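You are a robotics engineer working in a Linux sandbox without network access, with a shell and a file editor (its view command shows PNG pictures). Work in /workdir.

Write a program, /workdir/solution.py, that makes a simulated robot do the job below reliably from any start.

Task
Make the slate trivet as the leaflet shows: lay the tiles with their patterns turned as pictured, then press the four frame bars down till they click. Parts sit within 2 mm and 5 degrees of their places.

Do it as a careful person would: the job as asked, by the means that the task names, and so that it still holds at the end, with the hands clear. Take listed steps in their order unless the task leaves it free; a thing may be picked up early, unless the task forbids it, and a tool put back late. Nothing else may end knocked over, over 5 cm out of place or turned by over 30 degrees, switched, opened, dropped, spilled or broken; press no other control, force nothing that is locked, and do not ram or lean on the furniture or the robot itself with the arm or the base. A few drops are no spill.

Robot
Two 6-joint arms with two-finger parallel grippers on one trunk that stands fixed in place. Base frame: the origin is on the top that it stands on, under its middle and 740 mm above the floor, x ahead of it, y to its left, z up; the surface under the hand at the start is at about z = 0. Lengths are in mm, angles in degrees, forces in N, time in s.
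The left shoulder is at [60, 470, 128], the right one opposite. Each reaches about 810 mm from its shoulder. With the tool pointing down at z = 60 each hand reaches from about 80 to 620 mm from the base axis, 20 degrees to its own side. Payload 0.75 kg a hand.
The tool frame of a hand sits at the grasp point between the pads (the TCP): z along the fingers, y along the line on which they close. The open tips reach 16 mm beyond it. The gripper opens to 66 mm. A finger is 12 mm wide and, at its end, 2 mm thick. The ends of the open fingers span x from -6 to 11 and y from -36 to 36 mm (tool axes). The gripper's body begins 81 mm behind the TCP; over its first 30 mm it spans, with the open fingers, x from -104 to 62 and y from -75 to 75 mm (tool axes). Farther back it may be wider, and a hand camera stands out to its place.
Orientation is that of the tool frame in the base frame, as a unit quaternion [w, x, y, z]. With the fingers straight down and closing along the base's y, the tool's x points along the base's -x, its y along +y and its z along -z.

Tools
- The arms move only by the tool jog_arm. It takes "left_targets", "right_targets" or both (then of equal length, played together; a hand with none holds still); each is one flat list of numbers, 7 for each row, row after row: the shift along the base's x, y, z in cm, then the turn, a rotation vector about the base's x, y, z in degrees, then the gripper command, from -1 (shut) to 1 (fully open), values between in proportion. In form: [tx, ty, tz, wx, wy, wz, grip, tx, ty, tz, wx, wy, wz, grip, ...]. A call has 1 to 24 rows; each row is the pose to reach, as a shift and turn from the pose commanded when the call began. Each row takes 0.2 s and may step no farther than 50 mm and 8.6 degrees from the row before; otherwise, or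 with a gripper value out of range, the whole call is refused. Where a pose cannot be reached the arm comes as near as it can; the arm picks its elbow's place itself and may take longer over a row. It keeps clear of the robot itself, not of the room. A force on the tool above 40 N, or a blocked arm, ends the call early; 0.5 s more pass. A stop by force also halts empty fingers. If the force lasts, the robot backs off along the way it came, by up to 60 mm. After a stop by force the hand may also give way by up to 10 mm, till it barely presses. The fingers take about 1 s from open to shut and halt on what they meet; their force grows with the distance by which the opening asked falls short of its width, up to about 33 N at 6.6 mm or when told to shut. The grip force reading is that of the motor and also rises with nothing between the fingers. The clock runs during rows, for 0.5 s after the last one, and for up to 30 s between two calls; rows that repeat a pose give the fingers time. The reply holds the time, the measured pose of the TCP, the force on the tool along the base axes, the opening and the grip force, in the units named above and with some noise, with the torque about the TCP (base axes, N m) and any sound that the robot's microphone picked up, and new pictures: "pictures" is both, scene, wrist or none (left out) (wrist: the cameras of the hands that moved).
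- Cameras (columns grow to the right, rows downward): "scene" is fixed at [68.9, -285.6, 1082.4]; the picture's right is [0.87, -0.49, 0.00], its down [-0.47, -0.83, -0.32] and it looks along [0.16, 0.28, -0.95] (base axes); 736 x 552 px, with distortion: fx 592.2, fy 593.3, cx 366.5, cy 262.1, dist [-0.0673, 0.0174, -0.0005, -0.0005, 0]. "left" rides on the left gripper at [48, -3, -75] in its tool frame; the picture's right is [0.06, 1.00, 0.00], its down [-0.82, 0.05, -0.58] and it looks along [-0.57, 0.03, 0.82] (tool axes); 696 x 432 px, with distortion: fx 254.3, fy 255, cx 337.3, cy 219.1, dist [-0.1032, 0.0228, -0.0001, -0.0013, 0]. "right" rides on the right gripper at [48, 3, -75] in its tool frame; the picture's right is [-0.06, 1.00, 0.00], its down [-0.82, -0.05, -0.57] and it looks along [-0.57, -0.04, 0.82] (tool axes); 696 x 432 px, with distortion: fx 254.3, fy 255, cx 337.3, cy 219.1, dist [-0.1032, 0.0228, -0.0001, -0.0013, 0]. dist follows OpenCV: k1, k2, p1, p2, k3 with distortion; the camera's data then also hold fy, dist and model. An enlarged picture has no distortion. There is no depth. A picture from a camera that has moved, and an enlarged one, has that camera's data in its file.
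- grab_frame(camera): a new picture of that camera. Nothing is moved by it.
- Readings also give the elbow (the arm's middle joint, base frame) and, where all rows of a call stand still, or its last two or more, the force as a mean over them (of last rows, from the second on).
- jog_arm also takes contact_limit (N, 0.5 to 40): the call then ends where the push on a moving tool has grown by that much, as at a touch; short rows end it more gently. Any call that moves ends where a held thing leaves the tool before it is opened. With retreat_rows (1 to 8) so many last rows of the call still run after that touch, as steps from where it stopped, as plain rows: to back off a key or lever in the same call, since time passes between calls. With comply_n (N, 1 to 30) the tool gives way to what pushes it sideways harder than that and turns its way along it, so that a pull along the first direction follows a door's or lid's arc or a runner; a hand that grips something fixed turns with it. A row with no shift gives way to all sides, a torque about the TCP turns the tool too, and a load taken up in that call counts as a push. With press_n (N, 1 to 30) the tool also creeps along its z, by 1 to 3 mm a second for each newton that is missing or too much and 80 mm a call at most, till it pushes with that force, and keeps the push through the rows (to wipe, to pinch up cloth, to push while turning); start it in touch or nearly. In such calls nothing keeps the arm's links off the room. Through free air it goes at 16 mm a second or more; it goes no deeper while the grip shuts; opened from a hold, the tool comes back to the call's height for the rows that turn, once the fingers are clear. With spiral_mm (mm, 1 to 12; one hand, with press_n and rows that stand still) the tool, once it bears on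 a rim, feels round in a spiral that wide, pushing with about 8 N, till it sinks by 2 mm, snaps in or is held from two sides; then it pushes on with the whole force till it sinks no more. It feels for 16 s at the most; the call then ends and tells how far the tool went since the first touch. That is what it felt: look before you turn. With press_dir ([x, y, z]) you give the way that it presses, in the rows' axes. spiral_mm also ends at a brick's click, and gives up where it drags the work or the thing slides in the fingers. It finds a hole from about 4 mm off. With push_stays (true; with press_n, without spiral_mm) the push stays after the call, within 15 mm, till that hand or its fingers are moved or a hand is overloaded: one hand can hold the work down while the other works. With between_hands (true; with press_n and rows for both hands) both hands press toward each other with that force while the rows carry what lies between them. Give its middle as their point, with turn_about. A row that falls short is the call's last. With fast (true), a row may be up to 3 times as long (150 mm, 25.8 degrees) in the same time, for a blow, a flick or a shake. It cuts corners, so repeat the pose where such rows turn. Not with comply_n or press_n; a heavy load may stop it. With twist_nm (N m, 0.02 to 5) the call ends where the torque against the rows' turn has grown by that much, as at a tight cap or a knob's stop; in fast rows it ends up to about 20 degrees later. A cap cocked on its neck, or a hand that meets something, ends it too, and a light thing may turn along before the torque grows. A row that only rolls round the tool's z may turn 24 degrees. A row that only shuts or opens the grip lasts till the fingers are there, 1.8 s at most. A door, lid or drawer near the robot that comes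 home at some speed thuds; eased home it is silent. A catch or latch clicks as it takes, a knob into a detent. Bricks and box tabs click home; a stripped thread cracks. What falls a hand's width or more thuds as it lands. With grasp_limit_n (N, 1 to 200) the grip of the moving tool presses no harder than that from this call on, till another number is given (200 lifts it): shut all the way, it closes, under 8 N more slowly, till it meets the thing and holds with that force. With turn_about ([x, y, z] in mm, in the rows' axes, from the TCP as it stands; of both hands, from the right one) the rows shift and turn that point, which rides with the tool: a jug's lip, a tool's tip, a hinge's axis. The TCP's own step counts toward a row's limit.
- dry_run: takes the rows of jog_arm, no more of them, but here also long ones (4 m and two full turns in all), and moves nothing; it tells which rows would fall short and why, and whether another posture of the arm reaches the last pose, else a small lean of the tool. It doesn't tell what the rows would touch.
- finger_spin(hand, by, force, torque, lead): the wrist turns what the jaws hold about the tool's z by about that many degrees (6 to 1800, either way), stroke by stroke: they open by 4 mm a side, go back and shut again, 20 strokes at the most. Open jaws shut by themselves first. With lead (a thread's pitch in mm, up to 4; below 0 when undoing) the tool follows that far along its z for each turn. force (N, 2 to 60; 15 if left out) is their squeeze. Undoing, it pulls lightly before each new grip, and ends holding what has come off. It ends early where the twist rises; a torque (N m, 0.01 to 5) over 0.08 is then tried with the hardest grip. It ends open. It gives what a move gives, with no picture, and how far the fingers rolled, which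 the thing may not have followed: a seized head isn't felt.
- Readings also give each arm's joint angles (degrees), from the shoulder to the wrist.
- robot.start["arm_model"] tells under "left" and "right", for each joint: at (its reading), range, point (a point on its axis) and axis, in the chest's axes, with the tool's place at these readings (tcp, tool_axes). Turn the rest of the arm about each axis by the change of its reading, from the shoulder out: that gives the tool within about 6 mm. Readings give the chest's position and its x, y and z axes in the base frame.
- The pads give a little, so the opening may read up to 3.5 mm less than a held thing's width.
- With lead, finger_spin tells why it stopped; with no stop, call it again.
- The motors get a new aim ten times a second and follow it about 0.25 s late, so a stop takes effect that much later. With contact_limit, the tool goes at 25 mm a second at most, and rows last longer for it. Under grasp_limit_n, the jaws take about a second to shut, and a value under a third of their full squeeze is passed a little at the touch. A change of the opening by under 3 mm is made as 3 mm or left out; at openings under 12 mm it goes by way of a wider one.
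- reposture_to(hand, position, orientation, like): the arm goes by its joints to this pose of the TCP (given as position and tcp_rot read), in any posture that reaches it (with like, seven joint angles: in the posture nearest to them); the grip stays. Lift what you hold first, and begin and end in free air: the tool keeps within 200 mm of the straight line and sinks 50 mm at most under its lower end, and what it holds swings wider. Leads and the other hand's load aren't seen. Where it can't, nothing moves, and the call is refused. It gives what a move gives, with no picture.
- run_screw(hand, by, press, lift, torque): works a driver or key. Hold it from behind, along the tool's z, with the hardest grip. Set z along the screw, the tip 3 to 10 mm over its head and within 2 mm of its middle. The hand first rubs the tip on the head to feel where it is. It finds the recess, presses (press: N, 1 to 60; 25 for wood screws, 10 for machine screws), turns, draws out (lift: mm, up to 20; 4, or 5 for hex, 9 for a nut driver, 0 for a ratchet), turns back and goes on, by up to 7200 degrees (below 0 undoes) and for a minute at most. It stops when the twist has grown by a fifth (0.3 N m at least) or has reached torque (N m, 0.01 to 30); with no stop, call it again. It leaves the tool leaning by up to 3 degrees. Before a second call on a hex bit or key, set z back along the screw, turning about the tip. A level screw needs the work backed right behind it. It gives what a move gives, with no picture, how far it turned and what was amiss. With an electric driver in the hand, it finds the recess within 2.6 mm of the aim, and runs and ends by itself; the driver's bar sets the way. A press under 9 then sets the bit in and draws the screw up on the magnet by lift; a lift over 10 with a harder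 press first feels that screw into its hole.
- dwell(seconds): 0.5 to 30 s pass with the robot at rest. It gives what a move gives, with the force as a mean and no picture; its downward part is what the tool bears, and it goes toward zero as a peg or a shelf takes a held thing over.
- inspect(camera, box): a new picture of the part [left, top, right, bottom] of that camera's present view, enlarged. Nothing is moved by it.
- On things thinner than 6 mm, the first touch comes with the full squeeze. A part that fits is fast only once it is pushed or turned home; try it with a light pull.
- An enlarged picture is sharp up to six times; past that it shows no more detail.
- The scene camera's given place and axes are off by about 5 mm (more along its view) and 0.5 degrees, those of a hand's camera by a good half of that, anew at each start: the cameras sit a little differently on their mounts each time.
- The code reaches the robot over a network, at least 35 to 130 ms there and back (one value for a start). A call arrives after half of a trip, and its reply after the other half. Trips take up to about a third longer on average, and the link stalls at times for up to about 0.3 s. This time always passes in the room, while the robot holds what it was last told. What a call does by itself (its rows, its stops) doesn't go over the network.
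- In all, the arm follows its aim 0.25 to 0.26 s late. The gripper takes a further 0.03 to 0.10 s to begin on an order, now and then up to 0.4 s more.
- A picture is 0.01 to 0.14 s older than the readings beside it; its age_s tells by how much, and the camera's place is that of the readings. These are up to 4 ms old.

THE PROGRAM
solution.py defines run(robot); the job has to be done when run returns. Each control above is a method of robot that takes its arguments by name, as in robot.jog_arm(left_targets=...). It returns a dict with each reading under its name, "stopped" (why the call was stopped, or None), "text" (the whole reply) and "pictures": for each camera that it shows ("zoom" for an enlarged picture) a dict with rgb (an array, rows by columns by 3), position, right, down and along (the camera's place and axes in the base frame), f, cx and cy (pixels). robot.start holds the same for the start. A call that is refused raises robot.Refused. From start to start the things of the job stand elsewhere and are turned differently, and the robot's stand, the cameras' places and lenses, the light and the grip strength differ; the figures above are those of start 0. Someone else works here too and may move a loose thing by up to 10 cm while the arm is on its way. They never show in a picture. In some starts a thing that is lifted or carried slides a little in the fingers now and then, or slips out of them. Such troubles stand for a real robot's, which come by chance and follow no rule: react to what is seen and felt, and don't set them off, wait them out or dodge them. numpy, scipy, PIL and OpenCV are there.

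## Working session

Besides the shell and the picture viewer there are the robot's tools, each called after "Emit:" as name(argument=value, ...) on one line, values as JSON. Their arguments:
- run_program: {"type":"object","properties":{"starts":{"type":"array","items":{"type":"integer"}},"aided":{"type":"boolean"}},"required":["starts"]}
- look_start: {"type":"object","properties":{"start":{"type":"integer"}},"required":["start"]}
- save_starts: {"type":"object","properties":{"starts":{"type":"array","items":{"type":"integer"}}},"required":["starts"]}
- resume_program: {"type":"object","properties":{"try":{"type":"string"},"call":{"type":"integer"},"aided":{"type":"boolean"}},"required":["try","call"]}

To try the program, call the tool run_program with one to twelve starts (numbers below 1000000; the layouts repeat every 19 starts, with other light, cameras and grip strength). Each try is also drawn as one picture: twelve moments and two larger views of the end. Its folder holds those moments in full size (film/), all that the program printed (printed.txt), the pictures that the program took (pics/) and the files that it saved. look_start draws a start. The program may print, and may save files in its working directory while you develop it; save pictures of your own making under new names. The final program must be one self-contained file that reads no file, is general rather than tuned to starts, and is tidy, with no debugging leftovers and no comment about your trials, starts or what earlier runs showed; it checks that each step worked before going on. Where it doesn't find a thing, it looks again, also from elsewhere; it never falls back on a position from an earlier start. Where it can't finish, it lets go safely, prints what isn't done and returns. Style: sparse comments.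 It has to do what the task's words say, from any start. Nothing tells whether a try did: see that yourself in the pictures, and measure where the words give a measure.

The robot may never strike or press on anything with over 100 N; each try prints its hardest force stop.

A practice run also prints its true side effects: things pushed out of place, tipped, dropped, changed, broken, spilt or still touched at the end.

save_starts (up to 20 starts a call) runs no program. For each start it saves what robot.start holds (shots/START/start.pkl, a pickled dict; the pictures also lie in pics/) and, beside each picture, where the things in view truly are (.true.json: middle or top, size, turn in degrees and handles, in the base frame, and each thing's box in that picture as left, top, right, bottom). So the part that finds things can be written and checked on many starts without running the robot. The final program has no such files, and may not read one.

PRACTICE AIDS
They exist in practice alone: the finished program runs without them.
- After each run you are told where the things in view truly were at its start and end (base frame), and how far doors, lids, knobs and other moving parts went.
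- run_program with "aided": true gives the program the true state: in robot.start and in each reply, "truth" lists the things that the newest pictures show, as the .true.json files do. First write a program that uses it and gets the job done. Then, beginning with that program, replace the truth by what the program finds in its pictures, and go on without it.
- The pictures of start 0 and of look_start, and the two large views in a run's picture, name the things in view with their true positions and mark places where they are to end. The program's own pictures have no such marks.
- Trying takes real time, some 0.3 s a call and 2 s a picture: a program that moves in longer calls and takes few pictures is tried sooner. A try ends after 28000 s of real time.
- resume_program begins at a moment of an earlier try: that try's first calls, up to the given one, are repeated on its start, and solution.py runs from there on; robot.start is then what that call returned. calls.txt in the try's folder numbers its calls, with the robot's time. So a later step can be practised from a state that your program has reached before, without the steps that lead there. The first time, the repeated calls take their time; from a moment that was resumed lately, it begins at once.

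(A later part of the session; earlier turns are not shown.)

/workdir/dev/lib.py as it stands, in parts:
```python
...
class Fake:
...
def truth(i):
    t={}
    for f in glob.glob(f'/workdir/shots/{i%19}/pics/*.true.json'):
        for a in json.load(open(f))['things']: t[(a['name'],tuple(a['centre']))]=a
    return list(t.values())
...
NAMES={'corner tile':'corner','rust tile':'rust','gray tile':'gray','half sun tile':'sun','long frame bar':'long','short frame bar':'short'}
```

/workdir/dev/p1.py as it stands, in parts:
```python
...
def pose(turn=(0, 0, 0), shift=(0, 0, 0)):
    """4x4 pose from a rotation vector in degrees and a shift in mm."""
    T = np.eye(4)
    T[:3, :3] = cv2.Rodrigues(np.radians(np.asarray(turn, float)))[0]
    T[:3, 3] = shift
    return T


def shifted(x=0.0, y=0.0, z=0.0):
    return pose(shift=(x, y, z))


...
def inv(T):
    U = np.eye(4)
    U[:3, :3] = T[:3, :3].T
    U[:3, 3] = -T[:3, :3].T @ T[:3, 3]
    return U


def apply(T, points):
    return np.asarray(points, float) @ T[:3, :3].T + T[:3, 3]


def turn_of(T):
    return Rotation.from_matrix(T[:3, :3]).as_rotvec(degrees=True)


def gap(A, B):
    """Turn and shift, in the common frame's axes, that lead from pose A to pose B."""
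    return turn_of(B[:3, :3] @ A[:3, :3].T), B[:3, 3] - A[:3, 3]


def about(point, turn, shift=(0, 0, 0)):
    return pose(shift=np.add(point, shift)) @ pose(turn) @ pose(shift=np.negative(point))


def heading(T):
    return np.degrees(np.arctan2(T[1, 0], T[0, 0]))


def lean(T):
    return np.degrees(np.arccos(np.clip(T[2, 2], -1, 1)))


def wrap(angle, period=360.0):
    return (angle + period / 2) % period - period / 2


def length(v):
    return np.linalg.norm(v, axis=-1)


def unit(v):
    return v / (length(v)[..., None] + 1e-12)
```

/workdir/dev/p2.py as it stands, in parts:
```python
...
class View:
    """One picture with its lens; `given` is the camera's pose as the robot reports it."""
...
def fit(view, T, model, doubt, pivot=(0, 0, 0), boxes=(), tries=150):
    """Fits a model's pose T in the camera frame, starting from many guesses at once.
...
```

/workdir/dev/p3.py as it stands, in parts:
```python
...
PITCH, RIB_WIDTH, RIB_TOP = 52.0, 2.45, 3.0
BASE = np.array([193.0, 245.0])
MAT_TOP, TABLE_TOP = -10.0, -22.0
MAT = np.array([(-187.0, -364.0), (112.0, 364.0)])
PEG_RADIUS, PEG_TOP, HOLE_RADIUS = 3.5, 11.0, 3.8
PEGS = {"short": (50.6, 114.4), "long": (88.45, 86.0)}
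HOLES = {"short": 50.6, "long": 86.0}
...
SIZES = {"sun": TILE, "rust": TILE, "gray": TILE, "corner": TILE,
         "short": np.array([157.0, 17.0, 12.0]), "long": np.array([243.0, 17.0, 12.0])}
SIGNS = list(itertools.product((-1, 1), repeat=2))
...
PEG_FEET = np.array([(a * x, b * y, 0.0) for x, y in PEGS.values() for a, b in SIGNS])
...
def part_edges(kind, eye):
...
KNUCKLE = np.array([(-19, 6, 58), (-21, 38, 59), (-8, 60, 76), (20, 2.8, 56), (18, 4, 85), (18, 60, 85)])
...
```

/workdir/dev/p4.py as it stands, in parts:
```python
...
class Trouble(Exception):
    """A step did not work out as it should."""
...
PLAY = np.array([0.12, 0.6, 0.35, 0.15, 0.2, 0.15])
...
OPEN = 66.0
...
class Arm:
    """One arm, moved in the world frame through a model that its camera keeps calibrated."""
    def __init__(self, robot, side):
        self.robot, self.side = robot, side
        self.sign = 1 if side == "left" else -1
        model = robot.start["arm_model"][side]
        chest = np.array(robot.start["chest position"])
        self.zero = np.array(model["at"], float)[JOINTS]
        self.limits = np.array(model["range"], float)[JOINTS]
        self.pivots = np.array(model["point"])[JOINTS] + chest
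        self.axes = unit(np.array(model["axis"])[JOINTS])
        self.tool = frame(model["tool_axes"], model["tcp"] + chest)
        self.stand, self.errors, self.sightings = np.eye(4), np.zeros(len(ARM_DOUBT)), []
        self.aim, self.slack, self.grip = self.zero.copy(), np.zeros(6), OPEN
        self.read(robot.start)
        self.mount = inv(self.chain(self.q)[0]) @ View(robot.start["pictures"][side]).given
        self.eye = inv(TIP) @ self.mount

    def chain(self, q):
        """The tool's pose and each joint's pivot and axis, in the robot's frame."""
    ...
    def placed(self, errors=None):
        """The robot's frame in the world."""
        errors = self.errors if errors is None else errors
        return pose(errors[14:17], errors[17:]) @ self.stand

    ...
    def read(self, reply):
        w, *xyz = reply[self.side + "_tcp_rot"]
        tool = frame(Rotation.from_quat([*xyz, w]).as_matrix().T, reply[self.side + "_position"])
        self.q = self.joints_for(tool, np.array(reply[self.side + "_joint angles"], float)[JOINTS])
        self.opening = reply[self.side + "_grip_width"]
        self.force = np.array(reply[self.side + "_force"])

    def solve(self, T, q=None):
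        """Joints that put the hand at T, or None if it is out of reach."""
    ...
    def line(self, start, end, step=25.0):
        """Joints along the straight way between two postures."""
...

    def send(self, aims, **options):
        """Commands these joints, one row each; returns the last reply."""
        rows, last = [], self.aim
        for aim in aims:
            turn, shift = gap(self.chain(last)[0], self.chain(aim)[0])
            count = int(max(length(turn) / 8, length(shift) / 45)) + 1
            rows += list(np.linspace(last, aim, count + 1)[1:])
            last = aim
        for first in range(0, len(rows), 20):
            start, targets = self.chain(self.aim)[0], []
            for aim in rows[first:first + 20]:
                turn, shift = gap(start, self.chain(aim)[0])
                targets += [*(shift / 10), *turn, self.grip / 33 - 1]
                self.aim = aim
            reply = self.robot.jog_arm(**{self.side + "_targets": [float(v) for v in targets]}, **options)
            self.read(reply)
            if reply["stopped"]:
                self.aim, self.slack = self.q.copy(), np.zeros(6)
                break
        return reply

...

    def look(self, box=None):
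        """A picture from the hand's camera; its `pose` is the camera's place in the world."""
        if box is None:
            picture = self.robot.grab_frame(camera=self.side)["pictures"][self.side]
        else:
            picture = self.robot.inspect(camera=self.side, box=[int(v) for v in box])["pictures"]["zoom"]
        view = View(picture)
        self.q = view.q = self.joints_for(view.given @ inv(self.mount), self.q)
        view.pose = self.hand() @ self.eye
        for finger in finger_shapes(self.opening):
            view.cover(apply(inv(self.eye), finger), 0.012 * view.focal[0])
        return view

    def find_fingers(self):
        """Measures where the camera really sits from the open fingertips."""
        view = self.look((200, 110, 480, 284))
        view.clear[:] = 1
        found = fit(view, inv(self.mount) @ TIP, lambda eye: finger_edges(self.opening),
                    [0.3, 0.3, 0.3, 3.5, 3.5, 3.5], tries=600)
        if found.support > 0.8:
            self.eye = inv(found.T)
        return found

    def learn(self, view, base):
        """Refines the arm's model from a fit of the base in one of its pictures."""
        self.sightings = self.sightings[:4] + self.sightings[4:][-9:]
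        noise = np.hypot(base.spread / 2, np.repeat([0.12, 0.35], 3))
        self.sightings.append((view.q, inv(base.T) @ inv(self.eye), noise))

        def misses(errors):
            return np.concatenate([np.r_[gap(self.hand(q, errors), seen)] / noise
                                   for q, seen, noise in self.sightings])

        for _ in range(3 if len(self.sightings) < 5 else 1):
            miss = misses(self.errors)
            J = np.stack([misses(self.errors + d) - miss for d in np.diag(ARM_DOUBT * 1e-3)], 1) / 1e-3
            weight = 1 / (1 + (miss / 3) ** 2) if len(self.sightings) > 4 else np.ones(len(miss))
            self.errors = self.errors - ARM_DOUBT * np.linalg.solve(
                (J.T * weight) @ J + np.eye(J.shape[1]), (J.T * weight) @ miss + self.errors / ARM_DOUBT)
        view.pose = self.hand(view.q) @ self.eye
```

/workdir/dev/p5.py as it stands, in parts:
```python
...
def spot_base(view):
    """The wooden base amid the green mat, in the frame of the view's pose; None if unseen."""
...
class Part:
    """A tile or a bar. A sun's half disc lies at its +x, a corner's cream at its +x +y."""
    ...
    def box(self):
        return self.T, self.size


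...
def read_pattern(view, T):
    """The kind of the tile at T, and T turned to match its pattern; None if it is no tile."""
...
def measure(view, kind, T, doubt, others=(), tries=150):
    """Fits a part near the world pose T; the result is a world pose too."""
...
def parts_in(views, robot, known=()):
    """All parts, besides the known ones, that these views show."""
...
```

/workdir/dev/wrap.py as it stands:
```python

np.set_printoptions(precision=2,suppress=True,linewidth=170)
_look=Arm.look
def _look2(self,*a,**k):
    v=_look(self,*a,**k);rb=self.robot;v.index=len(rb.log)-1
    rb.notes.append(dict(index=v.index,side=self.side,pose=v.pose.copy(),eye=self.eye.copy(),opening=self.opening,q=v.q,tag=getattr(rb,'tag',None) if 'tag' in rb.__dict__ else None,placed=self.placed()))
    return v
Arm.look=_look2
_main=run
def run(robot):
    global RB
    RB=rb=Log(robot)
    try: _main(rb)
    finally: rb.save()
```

```bash
cd /workdir/dev; sed -i 's/off=np.median(\[min((t\[.centre.\]-p.T\[:3,3\] for t in tr),key=length) for p in P\],0)/o=-R[:3,3];off=o+np.median([min((t["centre"]-p.T[:3,3]-o for t in tr),key=length) for p in P],0)/' s1.py
python3 - <<'E'
s=open('p4.py').read()
i=s.index("    def send(");j=s.index("    def look(")
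s=s[:i]+'''    def send(self, aims):
        """Commands these joints, a row or more each."""
        rows, last = [], self.aim
        for aim in aims:
            turn, shift = gap(self.chain(last)[0], self.chain(aim)[0])
            count = int(max(length(turn) / 8, length(shift) / 45)) + 1
            rows += list(np.linspace(last, aim, count + 1)[1:])
            last = aim
        for first in range(0, len(rows), 20):
            start, targets = self.chain(self.aim)[0], []
            for aim in rows[first:first + 20]:
                turn, shift = gap(start, self.chain(aim)[0])
                targets += [*(shift / 10), *turn, self.grip / 33 - 1]
            reply = self.robot.jog_arm(**{self.side + "_targets": [float(v) for v in targets]})
            self.aim = aim
            self.read(reply)
            if reply["stopped"]:
                self.aim, self.slack = self.q + self.bias, np.zeros(6)
                raise Trouble(f"the {self.side} arm was stopped: {reply['stopped']}")

    def follow(self, way, touching=False):
        """Runs through these joints, leading each by its friction. In free air it ends unloaded."""
        last, aims = self.aim - self.bias - self.slack if touching else self.q, []
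        if not touching:
            self.bias = self.aim - self.q - self.slack
        for q in way:
            self.slack = np.clip(self.slack + 4 * (q - last), -PLAY, PLAY)
            aims.append(q + self.bias + self.slack)
            last = q
        aims += [aims[-1]] * 2
        if not touching:
            aims.append(aims[-1] - self.slack)
            self.slack = np.zeros(6)
        self.send(aims)
        if not touching:
            self.bias = self.aim - self.q

    def goal(self, T):
        q = self.solve(T, self.q)
        q = self.solve(T) if q is None else q
        if q is None:
            raise Trouble("a pose is out of reach")
        return q

    def go(self, T, within=3.0, rounds=4, step=20.0):
        """Moves the hand straight to T and corrects until it is within so many mm (or mm per axis)."""
        goal = self.goal(T)
        for _ in range(rounds):
            self.follow(self.line(self.q, goal, step))
            turn, shift = gap(self.hand(), T)
            if (abs(shift) < within).all() and length(turn) < 0.7 * np.max(within):
                break

    def push(self, T, step=2.0):
        """Aims at T against what the hand touches; the soft joints turn the shortfall into force."""
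        self.follow(self.line(self.aim - self.bias - self.slack, self.goal(T), step), touching=True)

    def relax(self):
        self.slack = np.zeros(6)
        self.send(np.linspace(self.aim, self.q + self.bias, 3)[1:])

    def set_grip(self, opening):
        self.grip = float(np.clip(opening, 0, OPEN))
        self.send([self.aim] * 3)

'''+s[j:]
s=s.replace("self.aim, self.slack, self.grip = self.zero.copy(), np.zeros(6), OPEN\n        self.read(robot.start)\n","self.read(robot.start)\n        self.aim, self.slack, self.bias, self.grip = self.q, np.zeros(6), np.zeros(6), OPEN\n")
s=s.replace('''        self.force = np.array(reply[self.side + "_force"])
''','''        self.force = np.array(reply[self.side + "_force"])
        self.clicks += "click" in reply["text"].lower()
''').replace("        self.read(robot.start)\n","        self.clicks = 0\n        self.read(robot.start)\n")
s=s.replace('''        if found.support > 0.8:
            self.eye = inv(found.T)
        return found
''','''        say("fingers", self.side, found.support, inv(found.T)[:3, 3])  # DEV
        if found.support > 0.85:
            self.eye = inv(found.T)
        return found.support > 0.85
''')
open('p4.py','w').write(s)
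E
cat > p6.py <<'E'


# ---------------------------------------------------------------- planning

def box_distance(points, T, size):
    beyond = abs(apply(inv(T), points)) - np.asarray(size) / 2
    return length(np.maximum(beyond, 0)) + np.minimum(beyond.max(-1), 0)


def filled(low, high, step):
    axes = [np.linspace(a, b, int((b - a) / step) + 2) for a, b in zip(low, high)]
    return np.array(list(itertools.product(*axes)))


GRIPPER = np.vstack([filled((-60, -75, 97), (108, 75, 130), 26), filled((-80, -25, 78), (-40, 25, 130), 30),
                     filled((-60, -50, 160), (115, 50, 200), 45)])


def hand_points(opening):
    finger = [(x, y, z) for z in (0, 3, 6, 10, 15, 22, 32, 44, 57)
              for x in (-6 - 0.21 * z, 0, 6 + 0.26 * z) for y in (0.05 * z, 2 + 0.415 * z)]
    finger = np.vstack([finger, KNUCKLE]) + Y * opening / 2
    return np.vstack([finger, finger * (1, -1, 1), GRIPPER])


def clearance(points, robot, parts):
    """How far the points stay from the furniture, the robot, the base and these parts."""
    own = apply(inv(robot), points)
    x, y, z = points.T
    mat = shifted(*MAT.mean(0), TABLE_TOP), (*(MAT[1] - MAT[0]), 2 * (MAT_TOP - TABLE_TOP))
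    pegs = length(points[:, None, :2] - PEG_FEET[:, :2]).min(1) - PEG_RADIUS
    gaps = [z - TABLE_TOP, box_distance(points, *mat), np.maximum(pegs, z - PEG_TOP),
            box_distance(points, shifted(z=MAT_TOP), (*(BASE + 16), -2 * MAT_TOP)),
            length(own[:, :2]) - np.where(own[:, 2] < 80, 58, 36),
            length(abs(own[:, :2]) - (60, 470)) - np.where(own[:, 2] < 25, 115, 90),
            np.maximum.reduce([0.87 * (132 + 0.55 * z - x), abs(y) - 226, z - 290])]
    return min(gap.min() for gap in gaps + [box_distance(points, *part.box()) for part in parts])


class Place:
    """Where a part belongs, and the turns about the vertical with which it looks the same."""

    def __init__(self, kind, x, y, yaw, turns):
        self.kind, self.part = kind, None
        self.T = pose(Z * yaw, (x, y, SIZES[kind][2] / 2))
        self.poses = [self.T @ pose(Z * turn) for turn in range(0, 360, 360 // turns)]

    def nearest(self, T):
        return min(self.poses, key=lambda P: abs(wrap(heading(P) - heading(T))))


def leaflet():
    """The places, in the order of the leaflet's steps."""
    return ([Place("sun", 0, s * PITCH / 2, -90 * s, 1) for s in (-1, 1)]
            + [Place("rust", a * PITCH, b * PITCH / 2, 0, 4) for a, b in SIGNS]
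            + [Place("gray", 0, s * 1.5 * PITCH, 0, 4) for s in (-1, 1)]
            + [Place("corner", a * PITCH, b * 1.5 * PITCH, np.degrees(np.arctan2(-b, -a)) - 45, 1)
               for a, b in SIGNS]
            + [Place("short", 0, s * PEGS["short"][1], 0, 2) for s in (-1, 1)]
            + [Place("long", s * PEGS["long"][0], 0, 90, 2) for s in (-1, 1)])


def on_its_side(part):
    return part.kind in HOLES and abs(part.T[2, 1]) > abs(part.T[2, 2])


def grasps(part):
    """(cost, hand pose in the part's frame, width of the part between the jaws) for each way to hold it."""
    size, upright = part.size, np.eye(4)
    if on_its_side(part):
        size, upright = size[[0, 2, 1]], pose(X * -90 * np.sign(part.T[2, 1]))
    if part.kind in HOLES:
        # A hole right under the camera tells best how the bar lies in the hand.
        best = 38 - HOLES[part.kind]
        offsets = [(0, best), (2, -best), (1, 0)] + [(8, s * (size[0] / 2 - 22)) for s in (-1, 1)]
        yaws, depth = (0, 180), 6.0
    else:
        offsets, yaws, depth = [(0, 0), (0.6, -6), (0.6, 6)], (0, 90, 180, 270), 5.0
    return [(cost + (pitch / 13) ** 2 + 0.2 * (pitch < 0),
             upright @ pose(Z * yaw) @ pose(Y * pitch, (offset, 0, size[2] / 2 - depth + abs(pitch) / 20)), size[1])
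            for yaw in yaws for cost, offset in offsets for pitch in range(-30, 31, 10)]


def strain(arm, T):
    """What it costs to work at T with this arm: little in a bent posture, infinite out of reach."""
    key = tuple(np.round(T[:3] * (300, 300, 300, 1)).ravel())
    if key not in arm.strains:
        q, above = arm.solve(T), arm.solve(shifted(z=32) @ T)
        arm.strains[key] = np.inf if q is None or above is None else (
            (max(0, 56 - above[2]) / 12) ** 2 + (max(0, abs(q[5]) - 150) / 10) ** 2)
    return arm.strains[key]


def route(arm, start, T, points, parts, height):
    """Joints from start up to a height, across and down to T, clear of everything; or None."""
    def raised(P, q=None):
        for z in (height, height - 8, height - 14):
            joints = arm.solve(shifted(z=max(0, z - P[2, 3])) @ P, q)
            if joints is not None:
                return joints
        return None

    end, first, last = arm.solve(T), raised(arm.hand(start), start), raised(T)
    if end is None or last is None:
        return None
    first = start if first is None else first
    detours = [[]]
    for x, y, z in ((-50, 170, height), (-100, 60, height), (-110, 280, height), (-70, 220, 130)):
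        turned = [arm.hand(first), arm.hand(last)]
        for P in turned:
            P[:3, 3] = x, arm.sign * y, z
        detours.append([arm.solve(P) for P in turned])
    for detour in detours:
        if any(q is None for q in detour):
            continue
        stops = [first, *detour, last]
        across = [q for a, b in zip(stops, stops[1:]) for q in arm.line(a, b)]
        if all(clearance(apply(arm.hand(q), points), arm.placed(), parts) > 2 for q in across):
            return arm.line(start, first, 12) + across + arm.line(last, end, 15)
    return None
E
python3 - <<'E'
s=open('p4.py').read()
s=s.replace("        self.clicks = 0\n","        self.clicks, self.strains = 0, {}\n")
s=s.replace("        view.pose = self.hand(view.q) @ self.eye\n","        view.pose, self.strains = self.hand(view.q) @ self.eye, {}\n")
open('p4.py','w').write(s)
E
cat > p7.py <<'E'


# ---------------------------------------------------------------- the job

AHEAD = (180, 0, 516, 210)
CLOSE = (150, 20, 530, 257)
WIDE = (110, 0, 570, 287)


class Job:
    def __init__(self, robot):
        self.robot = robot
        self.arms = [Arm(robot, side) for side in ("left", "right")]
        self.places, self.parts = leaflet(), []
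        self.active, self.held, self.in_hand = None, None, None

    # ------------------------------------------------------------ getting about

    def others(self, part=None):
        return [other for other in self.parts if other is not part and other is not self.held]

    def outline(self, arm, part=None, in_hand=None):
        points = hand_points(arm.opening)
        if part is not None:
            points = np.vstack([points, apply(in_hand, filled(-part.size / 2, part.size / 2, 14))])
        return points

    def travel(self, arm, T, within=4.0):
        if self.active not in (None, arm):
            self.park(self.active)
        self.active = arm
        points = self.outline(arm, self.held, self.in_hand)
        way = route(arm, arm.q, T, points, self.others(), 36 if self.held else 50)
        if way is None:
            raise Trouble("there is no clear way")
        arm.follow(way)
        if length(gap(arm.hand(), T)[1]) > within:
            arm.go(T, within)

    def park(self, arm):
        self.active = None
        self.travel(arm, arm.placed() @ shifted(270, arm.sign * 430, 220), 25)
        self.active = None

    # ------------------------------------------------------------ looking

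    def sight_base(self, arm, view, doubt=(0.5, 0.5, 0.5, 1.5, 1.5, 1.5), tries=100):
        """Fits the base in a hand's picture and learns from it; gives the base as the arm sees it."""
        boxes = [(inv(view.pose) @ part.T, part.size) for part in self.parts]
        found = fit(view, inv(view.pose), base_edges, doubt, arm.hand(view.q)[:3, 3], boxes, tries)
        say("  base", round(found.support, 2), found.pieces, np.r_[gap(arm.hand(view.q), inv(found.T) @ inv(arm.eye))], found.spread)  # DEV
        if found.support < 0.7 or found.pieces < 20:
            return None
        arm.learn(view, found)
        return view.pose @ found.T

    def calibrate(self, arm):
        arm.sightings = []
        for x, y, z, yaw, pitch in ((-25, 50, 120, 0, 0), (-50, 60, 150, 0, -10), (0, 90, 70, -90, -15),
                                    (-50, 40, 70, -170, 0), (-30, 50, 60, 20, 15), (-30, 80, 70, -130, -20),
                                    (-60, 90, 60, -30, -15), (-70, 70, 80, -60, 0)):
            T = pose(Z * yaw * arm.sign, (x, y * arm.sign, z)) @ pose(Y * pitch)
            if len(arm.sightings) < 5 and arm.solve(T) is not None:
                self.travel(arm, T, 10)
                doubt = np.repeat((1.5, 5) if arm.sightings else (3.5, 12), 3)
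                self.sight_base(arm, arm.look(AHEAD), doubt, 300 if arm.sightings else 900)
        say("errors", arm.errors, arm.placed()[:3, 3])  # DEV
        return len(arm.sightings) >= 3

    def base_guesses(self):
        """Where the base may stand: by the scene camera first, then by the hands' cameras."""
        yield spot_base(View(self.robot.start["pictures"]["scene"]))
        yield spot_base(View(self.robot.grab_frame(camera="scene")["pictures"]["scene"]))
        for arm, x in itertools.product(self.arms, (270, 220)):
            if self.active:
                self.park(self.active)
            arm.go(arm.placed() @ shifted(x, arm.sign * 120, 330), 20)
            self.active, view = arm, arm.look()
            view.pose = view.given
            yield spot_base(view)

    def set_up(self):
        tag("finger")  # DEV
        for arm in self.arms:
            arm.set_grip(OPEN)
            for _ in range(4):
                if arm.find_fingers():
                    break
                arm.go(shifted(-15, arm.sign * 45, 0) @ arm.hand(), 10)
        tag("calib")  # DEV
        for arm in self.arms:
            arm.go(shifted(270, arm.sign * 430, 220), 25, step=35)
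        for base in self.base_guesses():
            if base is not None:
                for arm in self.arms:
                    arm.stand, arm.errors = inv(base), 0 * arm.errors
                if all(self.calibrate(arm) for arm in self.arms):
                    return
        raise Trouble("the base was not found")

    def survey(self, yaw=0):
        """Looks over the whole table for the parts that are not in place yet."""
        tag("survey")  # DEV
        views = []
        for arm in sorted(self.arms, key=lambda arm: arm is not self.active):
            arm.set_grip(OPEN)
            for x, pitch in ((235, 16), (240, 0), (320, 0), (350, -14)):
                T = arm.placed() @ shifted(x, arm.sign * (240 - yaw), 250) @ pose(Z * yaw * arm.sign) @ pose(Y * pitch)
                self.travel(arm, T, 15)
                views += [arm.look((20, 0, 360, 212)), arm.look((320, 0, 660, 212))]
        self.parts = [part for part in self.parts if part.place]
        self.parts += parts_in(views, self.arms[0].placed(), self.parts)
        say("survey", sorted(part.kind for part in self.parts))  # DEV

    def look_over(self, arm, xy, height, yaws, box=WIDE):
        """A picture of xy from about above it, with the first of these headings that can be had."""
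        for back, pitch, yaw in itertools.product((0, 40, 80), (0, -15), yaws):
            aim = pose(Z * yaw, (*xy, 0)) @ pose(Y * pitch) @ shifted(10 - 0.12 * height - back, 0, height)
            if arm.solve(aim) is None or clearance(apply(aim, hand_points(OPEN)), arm.placed(), []) < 5:
                continue
            try:
                self.travel(arm, aim, 10)
            except Trouble:
                continue
            return arm.look(box)
        raise Trouble("there is no place to look from")

    def find_again(self, arm, part):
        """Looks for a part that is not where it was, near by first."""
        tag("again")  # DEV
        self.parts.remove(part)
        arm.set_grip(OPEN)
        for height, turn in ((170, 0), (230, 180)):
            yaws = [-arm.sign * (turn + more) for more in (0, 45, 90, -45)]
            view = self.look_over(arm, part.T[:2, 3], height, yaws, (70, 0, 610, 337))
            found = [new for new in parts_in([view], arm.placed(), self.parts) if new.kind == part.kind]
            if found:
                self.parts.append(max(found, key=lambda new: new.score))
                say("found again", part.kind, self.parts[-1].T[:3, 3] - part.T[:3, 3])  # DEV
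                return

    def confirm(self, view, part, doubt):
        """Refines a loose part's pose from the view; False if it is not there."""
        found = measure(view, part.kind, part.T, doubt, self.others(part))
        say("  part", part.kind, round(found.support, 2), found.pieces, np.r_[gap(part.T, found.T)], found.spread)  # DEV
        if found.support < 0.7 or found.pieces < 14:
            return False
        if part.kind not in HOLES:
            named = read_pattern(view, found.T)
            if named is None:
                return False
            part.kind, found.T = named
        part.T = found.T
        return True

    # ------------------------------------------------------------ choosing

    def neighbours(self, place, direction):
        """Whether a laid tile adjoins the place on this side."""
        beside = place.T[:3, 3] + PITCH * direction
        return any(other.part and length(other.T[:3, 3] - beside) < 20 for other in self.places[:12])

    def holds(self, arm, part):
        """The grasps with which the arm can take the part where it lies."""
        found = []
        for cost, grasp, width in grasps(part):
            T = part.T @ grasp
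            if length(apply(inv(arm.placed()), T[:3, 3]) - arm.pivots[1]) < 720 and strain(arm, T) < np.inf:
                room = min(clearance(apply(shifted(*part.T[:3, 2] * up) @ T, hand_points(width + 11)),
                                     arm.placed(), self.others(part)) for up in (0, 12 * (not on_its_side(part))))
                if room > 1:
                    found.append((cost + 0.5 * strain(arm, T) + max(0, 3.5 - room), grasp, width))
        return found

    def fit_cost(self, arm, place, target, grasp):
        T = target @ grasp
        if lean(T) > 24 or abs(grasp[0, 3]) > 52 or strain(arm, T) == np.inf:
            return np.inf
        if clearance(apply(shifted(z=14) @ T, hand_points(54)), arm.placed(), []) < 2:
            return np.inf
        cost = strain(arm, T)
        if place.kind not in HOLES:
            jaws = np.round(T[:3, 1])
            cost += (0, 3, 30)[self.neighbours(place, jaws) + self.neighbours(place, -jaws)]
            tips = apply(T, [Y * 26, Y * -26])
            cost += 2 * (length(tips[:, None, :2] - PEG_FEET[:, :2]).min() < 12)
        return cost

    def options(self, part):
        """Ways to bring the part straight to a place: (cost, arm, grasp, width, place, target)."""
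        found = []
        for arm in self.arms if not on_its_side(part) else ():
            for (cost, grasp, width), place in itertools.product(self.holds(arm, part), self.places):
                for target in place.poses if place.kind == part.kind and not place.part else ():
                    far = length(target[:3, 3] - part.T[:3, 3]) / 250
                    turn = abs(wrap(heading(target) - heading(part.T))) / 300
                    total = cost + far + turn + self.fit_cost(arm, place, target, grasp)
                    found.append((total + 0.5 * (arm is not self.active), arm, grasp, width, place, target))
        return sorted((option for option in found if option[0] < 40), key=lambda option: option[0])

    def free_spots(self, part):
        """Poses on the mat where the part can be put down with room round it."""
        for x, y, yaw in itertools.product((-146, -90, -30, 30), range(-300, 301, 40), (0, 90)):
            T = pose(Z * yaw, (x, y, MAT_TOP + part.size[2] / 2))
            points = apply(T, filled(-part.size / 2, part.size / 2, 14))
            if ((points[:, :2] > MAT[0] + 8).all() and (points[:, :2] < MAT[1] - 8).all()
                    and box_distance(points, np.eye(4), (*(BASE + 16), 60)).min() > 15
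                    and all(box_distance(points, *other.box()).min() > 20 for other in self.others(part))):
                yield T

    def detours(self, part):
        """Ways to put the part down on the mat, from where it can be brought straight to a place."""
        holds = [(cost, arm, grasp, width) for arm in self.arms for cost, grasp, width in self.holds(arm, part)]
        holds, found, now = sorted(holds, key=lambda hold: hold[0])[:16], [], part.T
        spots = sorted(self.free_spots(part), key=lambda T: length(T[:3, 3] - (-100, 0, 0)) + length(T[:3, 3] - now[:3, 3]))
        for spot in spots[:24:2]:
            part.T = spot
            onward = min((option[0] for option in self.options(part)), default=np.inf)
            part.T = now
            for (cost, arm, grasp, width), turn in itertools.product(holds, range(0, 360, 180 if part.kind in HOLES else 90)):
                target = spot @ pose(Z * turn)
                if on_its_side(part):
                    target = shifted(z=4) @ target @ pose(X * 44 * np.sign(part.T[2, 1]))
                T = target @ grasp
                if onward < np.inf and strain(arm, T) < np.inf and clearance(
                        apply(T, hand_points(width + 8)), arm.placed(), self.others(part)) > 2:
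                    turn = abs(wrap(heading(target) - heading(now))) / 200
                    found.append((6 + onward + cost + turn + strain(arm, T), arm, grasp, width, None, target))
            if len(found) > 40:
                break
        return sorted(found, key=lambda option: option[0])

    def passable(self, part, option):
        _, arm, grasp, _, _, target = option
        points = self.outline(arm, part, inv(grasp))
        return route(arm, arm.solve(part.T @ grasp), shifted(z=28) @ target @ grasp,
                     points, self.others(part), 36) is not None

    def choose(self, parts):
        """The part to take next and the way to do it."""
        plans = sorted(((option, part) for part in parts for option in self.options(part)[:12]), key=lambda p: p[0][0])
        plan = next((p for p in plans if self.passable(p[1], p[0])), None)
        if plan is None or plan[0][0] > 14:
            plans = [(option, part) for part in parts for option in self.detours(part)[:20]] + [plan] * bool(plan)
            plan = next((p for p in sorted(plans, key=lambda p: p[0][0]) if self.passable(p[1], p[0])), None)
        if plan is None:
            raise Trouble(f"no {parts[0].kind} piece can be reached")
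        return plan

    # ------------------------------------------------------------ handling

    def pick(self, arm, part, grasp, width):
        """Takes the part; False if it has to be chosen anew because it is not as it was thought to be."""
        tag("pick")  # DEV
        kind, before = part.kind, part.T
        up = shifted(*(part.T @ grasp)[:3, 2] * 0.3 + Z * 0.7)[:3, 3]
        arm.grip = OPEN
        if kind in HOLES:
            yaws = sorted((heading(part.T) + s * 90 for s in (-1, 1)), key=lambda a: abs(wrap(a + 40 * arm.sign)))
            view = self.look_over(arm, part.T[:2, 3], 105, yaws + [0, -90 * arm.sign], (130, 0, 550, 262))
            there = self.confirm(view, part, (5, 2, 2, 12, 4, 4))
        else:
            self.travel(arm, shifted(*up * 45) @ part.T @ grasp)
            there = self.confirm(arm.look(CLOSE), part, (4, 4, 4, 4, 4, 3))
        if there:
            turn, shift = gap(before, part.T)
            if part.kind != kind or length(turn) > 12 or length(shift) > 15:
                return False
            arm.grip = width + 11
            self.travel(arm, shifted(*up * 18) @ part.T @ grasp, 2.5)
            there = self.confirm(arm.look(CLOSE), part, (1, 0.4, 1, 1, 1, 0.6) if kind in HOLES else (1.5,) * 6)
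        if not there:
            self.find_again(arm, part)
            return False
        T = part.T @ grasp
        arm.go(shifted(*up * 1.0) @ T, (2, 2, 1.5), step=6)
        if abs(gap(arm.hand(), T)[1] @ up) > 0.9:
            arm.go(T, (2, 2, 0.9))
        say("  grasp", np.r_[gap(T, arm.hand())], arm.force)  # DEV
        if length(gap(arm.hand(), T)[1]) > 4.5:
            raise Trouble("the fingers did not get down beside the part")
        arm.set_grip(width - 10)
        say("  width", arm.opening, np.r_[gap(T, arm.hand())], arm.force)  # DEV
        if not width - 5 < arm.opening < width + 1.5:
            raise Trouble("the part was not gripped")
        self.held, self.in_hand = part, inv(arm.hand()) @ part.T
        turn, shift = gap(inv(grasp), self.in_hand)
        self.in_hand = about(inv(grasp)[:3, 3], turn * Y, shift * (1, 0, 1)) @ inv(grasp)
        return True

    def check_hold(self, arm, view, loose=1.0):
        """Measures how the held part sits between the fingers."""
        part, hand = self.held, arm.hand(view.q)
        into = inv(view.pose) @ hand
        doubt = np.array([0.4, 4 * loose, 0.4, 3 * loose, 0.4, 1.5 * loose])
        grip = self.in_hand[:3, 0] @ Y
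        if abs(grip) > 0.7:
            doubt = doubt[[1, 0, 2, 4, 3, 5]]
        found = fit(view, into @ self.in_hand, lambda eye: part_edges(part.kind, eye), doubt, inv(self.in_hand)[:3, 3])
        say("  hold", round(found.support, 2), found.pieces, np.r_[gap(self.in_hand, inv(into) @ found.T)], found.spread, arm.opening)  # DEV
        if found.support < 0.6 or arm.opening < arm.grip + 3:
            if loose < 3 and arm.opening > arm.grip + 3:
                return self.check_hold(arm, view, 3.0)
            raise Trouble("the part is not in the hand as it should be")
        self.in_hand = inv(into) @ found.T
        part.T = hand @ self.in_hand

    def aim_held(self, arm, box):
        """Measures the held part and the base in one picture; gives the base as the arm sees it."""
        view = arm.look(box)
        self.check_hold(arm, view)
        base = self.sight_base(arm, view)
        return np.eye(4) if base is None else base

    def let_go(self, arm, extra, aside=(0, 0, 0)):
        """Opens the fingers a little and lifts them clear."""
        part, T = self.held, arm.hand()
        part.T = T @ self.in_hand
        width = abs(self.in_hand[1, :3]) @ part.size
        self.held, arm.grip = None, width + extra
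        arm.follow([arm.goal(shifted(*aside) @ T)] * 3)
        arm.go(shifted(*(aside + 14 * T[:3, 2])) @ T, 6, step=5)

    def put_down(self, arm, target):
        tag("down")  # DEV
        self.travel(arm, shifted(z=28) @ target @ inv(self.in_hand))
        if not on_its_side(self.held):
            self.check_hold(arm, arm.look(CLOSE))
        part = self.held
        arm.go(shifted(z=4) @ target @ inv(self.in_hand), 2, step=8)
        arm.push(shifted(z=-2) @ target @ inv(self.in_hand))
        arm.relax()
        self.let_go(arm, 8)
        part.T = pose(Z * heading(part.T), (*part.T[:2, 3], MAT_TOP + part.size[2] / 2))

    def lay_tile(self, arm, place, target):
        """Sets the tile's leading corner into the pocket and slides it home against the ribs."""
        tag("lay")  # DEV
        part, inward = self.held, np.zeros(3)
        for axis in (X, Y):
            walls = int(self.neighbours(place, axis)) - int(self.neighbours(place, -axis))
            free = not (self.neighbours(place, axis) and self.neighbours(place, -axis))
            inward += axis * free * (walls or -np.sign(target[:3, 3] @ axis) or 1)
        tilted = about(target[:3, 3] - Z * 5, 2.5 * np.cross(Z, inward)) @ target

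        def hand_at(ahead, height):
            return base @ shifted(*(inward * ahead + Z * height)) @ tilted @ inv(self.in_hand)

        def report(name):  # DEV
            say("  " + name, np.r_[gap(base @ target, arm.hand() @ self.in_hand)], arm.force)  # DEV

        base = np.eye(4)
        self.travel(arm, hand_at(-2.5, 30))
        base = self.aim_held(arm, CLOSE)
        arm.go(hand_at(-2.5, 14), 2, step=8)
        base = self.aim_held(arm, CLOSE)
        arm.go(hand_at(-2.2, 8), (1.2, 1.2, 2), step=4)
        say("  inward", inward); report("above")  # DEV
        arm.push(hand_at(-2.2, -1))
        report("down")  # DEV
        for ahead in (3, 5, 7, 9):
            arm.push(hand_at(ahead, -2), 1.5)
            report("slid")  # DEV
            if (gap(base @ target, arm.hand() @ self.in_hand)[1] * inward).min() > -0.2:
                break
        arm.relax()
        report("relaxed")  # DEV
        jaws = arm.hand()[:3, 1]
        self.let_go(arm, 5, -1.5 * jaws * (jaws @ inward))
        part.T = target

    def inspect_laid(self, arm, part, place):
        """Measures a part on the base; gives its turn and shift from its place."""
        tag("check")  # DEV
        arm.grip = OPEN
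        arm.go(shifted(z=45 - arm.hand()[2, 3]) @ arm.hand(), 8)
        view = arm.look(CLOSE)
        base = self.sight_base(arm, view)
        if base is not None:
            view.pose = inv(base) @ view.pose
        if not self.confirm(view, part, (2.5, 2.5, 2, 2, 2, 1.5)):
            raise Trouble("the laid part is not to be seen")
        return gap(place.nearest(part.T), part.T)

    def lay_bar(self, arm, place, target):
        tag("lay")  # DEV
        part, base = self.held, np.eye(4)
        holes = np.array([X, -X]) * HOLES[part.kind] - Z * part.size[2] / 2

        def hand_at(height, aside=0.0):
            return base @ shifted(*(aside + Z * height)) @ target @ inv(self.in_hand)

        def off():
            return apply(inv(base) @ arm.hand() @ self.in_hand, holes) - apply(target, holes)

        self.travel(arm, hand_at(30))
        base = self.aim_held(arm, WIDE)
        arm.go(hand_at(17), 2, step=8)
        base = self.aim_held(arm, WIDE)
        for _ in range(6):
            arm.go(hand_at(14), rounds=1)
            say("  above", off().ravel())  # DEV
            if length(off()[:, :2]).max() < 1.0:
                break
        arm.push(hand_at(4))
        say("  down", off().ravel(), arm.force)  # DEV
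        for _ in range(4):
            if off()[:, 2].max() < 8:
                break
            arm.push(hand_at(1, -off().mean(0) * (1.5, 1.5, 0)))
            say("  seek", off().ravel(), arm.force)  # DEV
        arm.relax()
        self.let_go(arm, 6)
        part.T = shifted(z=2) @ target

    def press_bar(self, arm, part, place):
        tag("press")  # DEV
        T = pose(Z * heading(arm.hand()), (*place.T[:2, 3], part.size[2]))
        for pitch in (0, 10, -10, 20, -20):
            if strain(arm, T @ pose(Y * pitch)) < 4:
                break
        T = T @ pose(Y * pitch)
        arm.grip = 0
        arm.go(shifted(z=25) @ T, 3)
        arm.go(shifted(z=10) @ T, 1.5)
        clicks = arm.clicks
        for depth in range(0, 90, 8):
            arm.push(shifted(z=-depth) @ T, 3)
            say("  press", depth, np.r_[gap(T, arm.hand())], arm.force, arm.clicks - clicks)  # DEV
            if arm.clicks > clicks + 1 or length(arm.force) > 30 or length(gap(T, arm.hand())[1][:2]) > 5:
                break
        arm.push(shifted(z=5) @ T, 8)
        arm.go(shifted(z=25) @ T, 8)

    def step(self, kind):
        loose = [part for part in self.parts if part.kind == kind and not part.place]
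        if not loose:
            return self.survey(20)
        (cost, arm, grasp, width, place, target), part = self.choose(loose)
        say("TAKE", kind, arm.side, round(cost, 1), part.T[:3, 3], round(lean(part.T)), "grasp", turn_of(grasp), grasp[:3, 3], "to", target[:3, 3], bool(place))  # DEV
        if not self.pick(arm, part, grasp, width):
            return
        if place is None:
            return self.put_down(arm, target)
        if kind in HOLES:
            self.lay_bar(arm, place, target)
            say("LAID", np.r_[self.inspect_laid(arm, part, place)])  # DEV
            self.press_bar(arm, part, place)
        else:
            self.lay_tile(arm, place, target)
        turn, shift = self.inspect_laid(arm, part, place)
        say("LAID", turn, shift)  # DEV
        part.place, place.part = place, part

    def work(self):
        self.set_up()
        self.survey()
        for kind in SIZES:
            for _ in range(8):
                if all(place.part for place in self.places if place.kind == kind):
                    break
                self.step(kind)
        self.park(self.active)


def run(robot):
    Job(robot).work()
E
cat >> wrap.py <<'E'
def say(*a):
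    print(f"[{len(RB.log)-1}]",*a,flush=True)
def tag(t): RB.tag=t
E
cat >> lib.py <<'E'
def say(*a): print(*a)
def tag(t): pass
E
cat > mk.sh <<'E'
cd /workdir/dev; cat p1.py p2.py p3.py p4.py p5.py p6.py p7.py logw.py $1 wrap.py > ../solution.py; python3 -m py_compile ../solution.py
E
sh mk.sh; python3 s1.py 10; cat > pl.py <<'E'
from lib import *
import time,sys
BASES={i:spot_base(View(Fake(i).start['pictures']['scene']))[:3,3] for i in range(19)}
def job(i):
    j=Job(Fake(i));b=BASES[i];b=np.array([round((b[0]-281)/50)*50+281,round(b[1]/50)*50,22.])
    for a in j.arms: a.stand=shifted(*-b)
    for t in truth(i):
        k=NAMES[t['name']];c=t['centre']-b;yaw=t['yaw']+90*(k=='short');T=pose(Z*yaw,c)
        if t['tilt']==90: T=T@pose(X*90)
        elif t['tilt']:
            o=np.r_[c[:2]-np.clip(c[:2],MAT[0]+20,MAT[1]-20),0];h=unit(np.cross(Z,o))
            if k in HOLES:
                al=T[:3,0];ac=T[:3,1];p=min(t['tilt'],abs(np.degrees(np.arcsin((t['centre'][2]-6)/SIZES[k][0]*2))))
                h=unit(ac*np.sign(ac@h)*p+al*np.sign(al@h)*np.sqrt(max(t['tilt']**2-p*p,0)))
            T=about(c,h*t['tilt'])@T
        j.parts.append(Part(k,T))
    return j,b
if __name__=='__main__':
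  for i in map(int,sys.argv[1:]):
    j,b=job(i);t0=time.time();out=[]
    for kind in SIZES:
        for _ in range(7):
            loose=[p for p in j.parts if p.kind==kind and not p.place]
            if not loose: break
            try: (cost,arm,grasp,width,place,target),part=j.choose(loose)
            except Trouble as e: out.append(f'FAIL({kind} {[(p.T[:3,3].round(),round(lean(p.T))) for p in loose]})');break
            j.active=arm
            if place: part.place,place.part,part.T=place,part,target
            else: part.T=pose(Z*heading(target),(*target[:2,3],MAT_TOP+part.size[2]/2))
            out.append(f"{kind[:2]}{arm.side[0].upper()}{cost:.0f}"+(f"/{lean(target@grasp):.0f}" if lean(target@grasp)>1 else '')+('' if place else '*'))
    print(i,b[:2],f'{time.time()-t0:.0f}s',' '.join(out),flush=True)
E
(python3 pl.py 0 1 2 3 4 5 6 7 8 9 > ../tmp/o1 2>&1 & python3 pl.py 10 11 12 13 14 15 16 17 18 > ../tmp/o2 2>&1; wait); cat ../tmp/o1 ../tmp/o2
```

```text
10 6 13 time 2.8
offset [381.24  49.55  23.49] [381.93  50.3   20.02]
c 0 s 0 c 0 c 0 c 0    long long [242.0, 344.0, 18.0] 1.35 [-1.09  0.41  0.69] 0 5 0
   short long [181.0, -141.0, 8.0] 1.16 [-2.35 29.11  3.91] 90 84 90
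missed [('rust tile', [293.0, -212.0, 17.0]), ('half sun tile', [492.0, -307.0, 17.0]), ('short frame bar', [389.0, -382.0, 8.0])]
0 [381.   0.] 35s suL1 suR2 ruR1 ruL2/10 ruL4 ruR7/10 grR1 grL2/10 coL4 coR4 coR5 coL5 shL1 shR2 loR1 loL4/10
1 [281.   0.] 32s suL1 suR2 ruR1 ruR2 ruL5 ruL4/10 grL1 grR1 coR4 coL4 coL4 coR6/10 shR0 shL2 loL1 loR2
2 [331.  50.] 35s suL1 suR3/10 ruR1 ruL1 ruL4 ruR6/10 grR1 grL2/10 coL4 coL4 coR4 coR4 shR1 shL2 loL1 loL1
3 [331. -50.] 39s suR1 suL2/10 ruL1 ruR2/10 ruL5/10 ruR16/30* ruR4 grL1 grR2 coR3 coL4 coL4 coR5 shR1 shL1 loL1 loR2
4 [331.   0.] 39s suL1 suR2 ruR0 ruL1 ruR5/10 ruR5 grR0 grL1 coL4 coR4 coR5 coL5 shL1 shR1 loR1 loL2
5 [331. -50.] 44s suL2/10 suR14/30* suR1 ruR1 ruL1 ruL5/10 ruR5 grR1 grL1 coL4 coL4 coR4 coR4 shR1 shL2 loL1 loR2
6 [381.  50.] 53s suL2 suR6/20 ruR1/10 ruL2/10 ruL5/10 ruR7/20 grR1 grL1 coL4 coL4 coR4 coR5/10 shL2 shR7/46* shR1 loL2 FAIL(long [(array([-200., -191.,  -14.]), 90)])
7 [381. 100.] 51s suL2 FAIL(sun [(array([ 126., -261.,   -9.]), 19)]) ruL1 ruL1 ruR4/20 ruR12* ruL6/20 grL1 grR2/10 coL4 coL4 coR5 coR7/20 shR1 shL2 loL1 loL1
8 [381.   0.] 35s suL2 suR2 ruL1 ruL2/10 ruR5 ruR5/10 grR1 grL1 coL4 coL4 coR4 coR4 shR1 shL1 loL1 loR7/10
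9 [381.  50.] 36s suL1 suR9/10 ruL1 ruL1 ruR5/10 ruR7/20 grR1 grL2 coL4 coR4 coL5 coR6/10 shR1 shL2 loL1 loL4/10
10 [381.   0.] 41s suL1 suR3 ruR1 ruL2/10 ruL4 ruR6/10 grR1 grL2 coL4 coR4 coR4 coL5 shL1 shR1 loR1 loR3/10
11 [381.   0.] 40s suL2 suR2/10 ruR1 ruR2/10 ruL5 FAIL(rust [(array([117., 184.,  -6.]), 28)]) grL1 grR2 coL2 coL4 coR4 coR4 shR1 shL2 loL1 loL3/10
12 [331.  50.] 57s suL1 suR2/10 ruR1 ruL1 ruL4 ruR16/30* ruL4 grL1 grR1 coL4 coL4 coR5 coR5 shR1 shL8/46* shL1 loL1 loR10/46* loR3/10
13 [281.  50.] 46s suL1 suR3/10 ruR1 ruR2/10 ruL4 ruL5/10 grR1 grL3/10 coL4 coL4 coR5 coR5 shR1 shL2 loL5/10 FAIL(long [(array([-205.,  -46.,  -16.]), 0)])
14 [281.   0.] 40s suL1 suR2 ruR1 ruL1 ruL4 ruR6/10 grR1 grL2/10 coL4 coR4 coR4 coL5 shL1 shR2 loR1 loL2
15 [331.   0.] 40s suL1 suR2 ruR0 ruR1 ruR5 ruL5 grL1 grR1 coR4 coL4 coL4 coR5 shR1 shL1 loL1 loR2
16 [381.   0.] 44s suL2 suR8/20 ruR1 ruL2/10 ruL4 ruR6/10 grL1 grR2 coR3 coR4 coL4 coL8/10 shL1 shR1 loL1 loR10/46* loR3/10
17 [331.  50.] 35s suL1 suR3/10 ruR1 ruL2 ruL5/10 ruR6/10 grR0 grL1 coL4 coL4 coR5 coR9/20 shR1 shL1 loL1 loL1
18 [381.  50.] 38s suL1 suR3/10 ruL1 ruL1 ruR5/10 ruR8/20 grR1 grL2 coL4 coR4 coL5 coR7/10 shR1 shL16* shL0 loL1 loL2
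```

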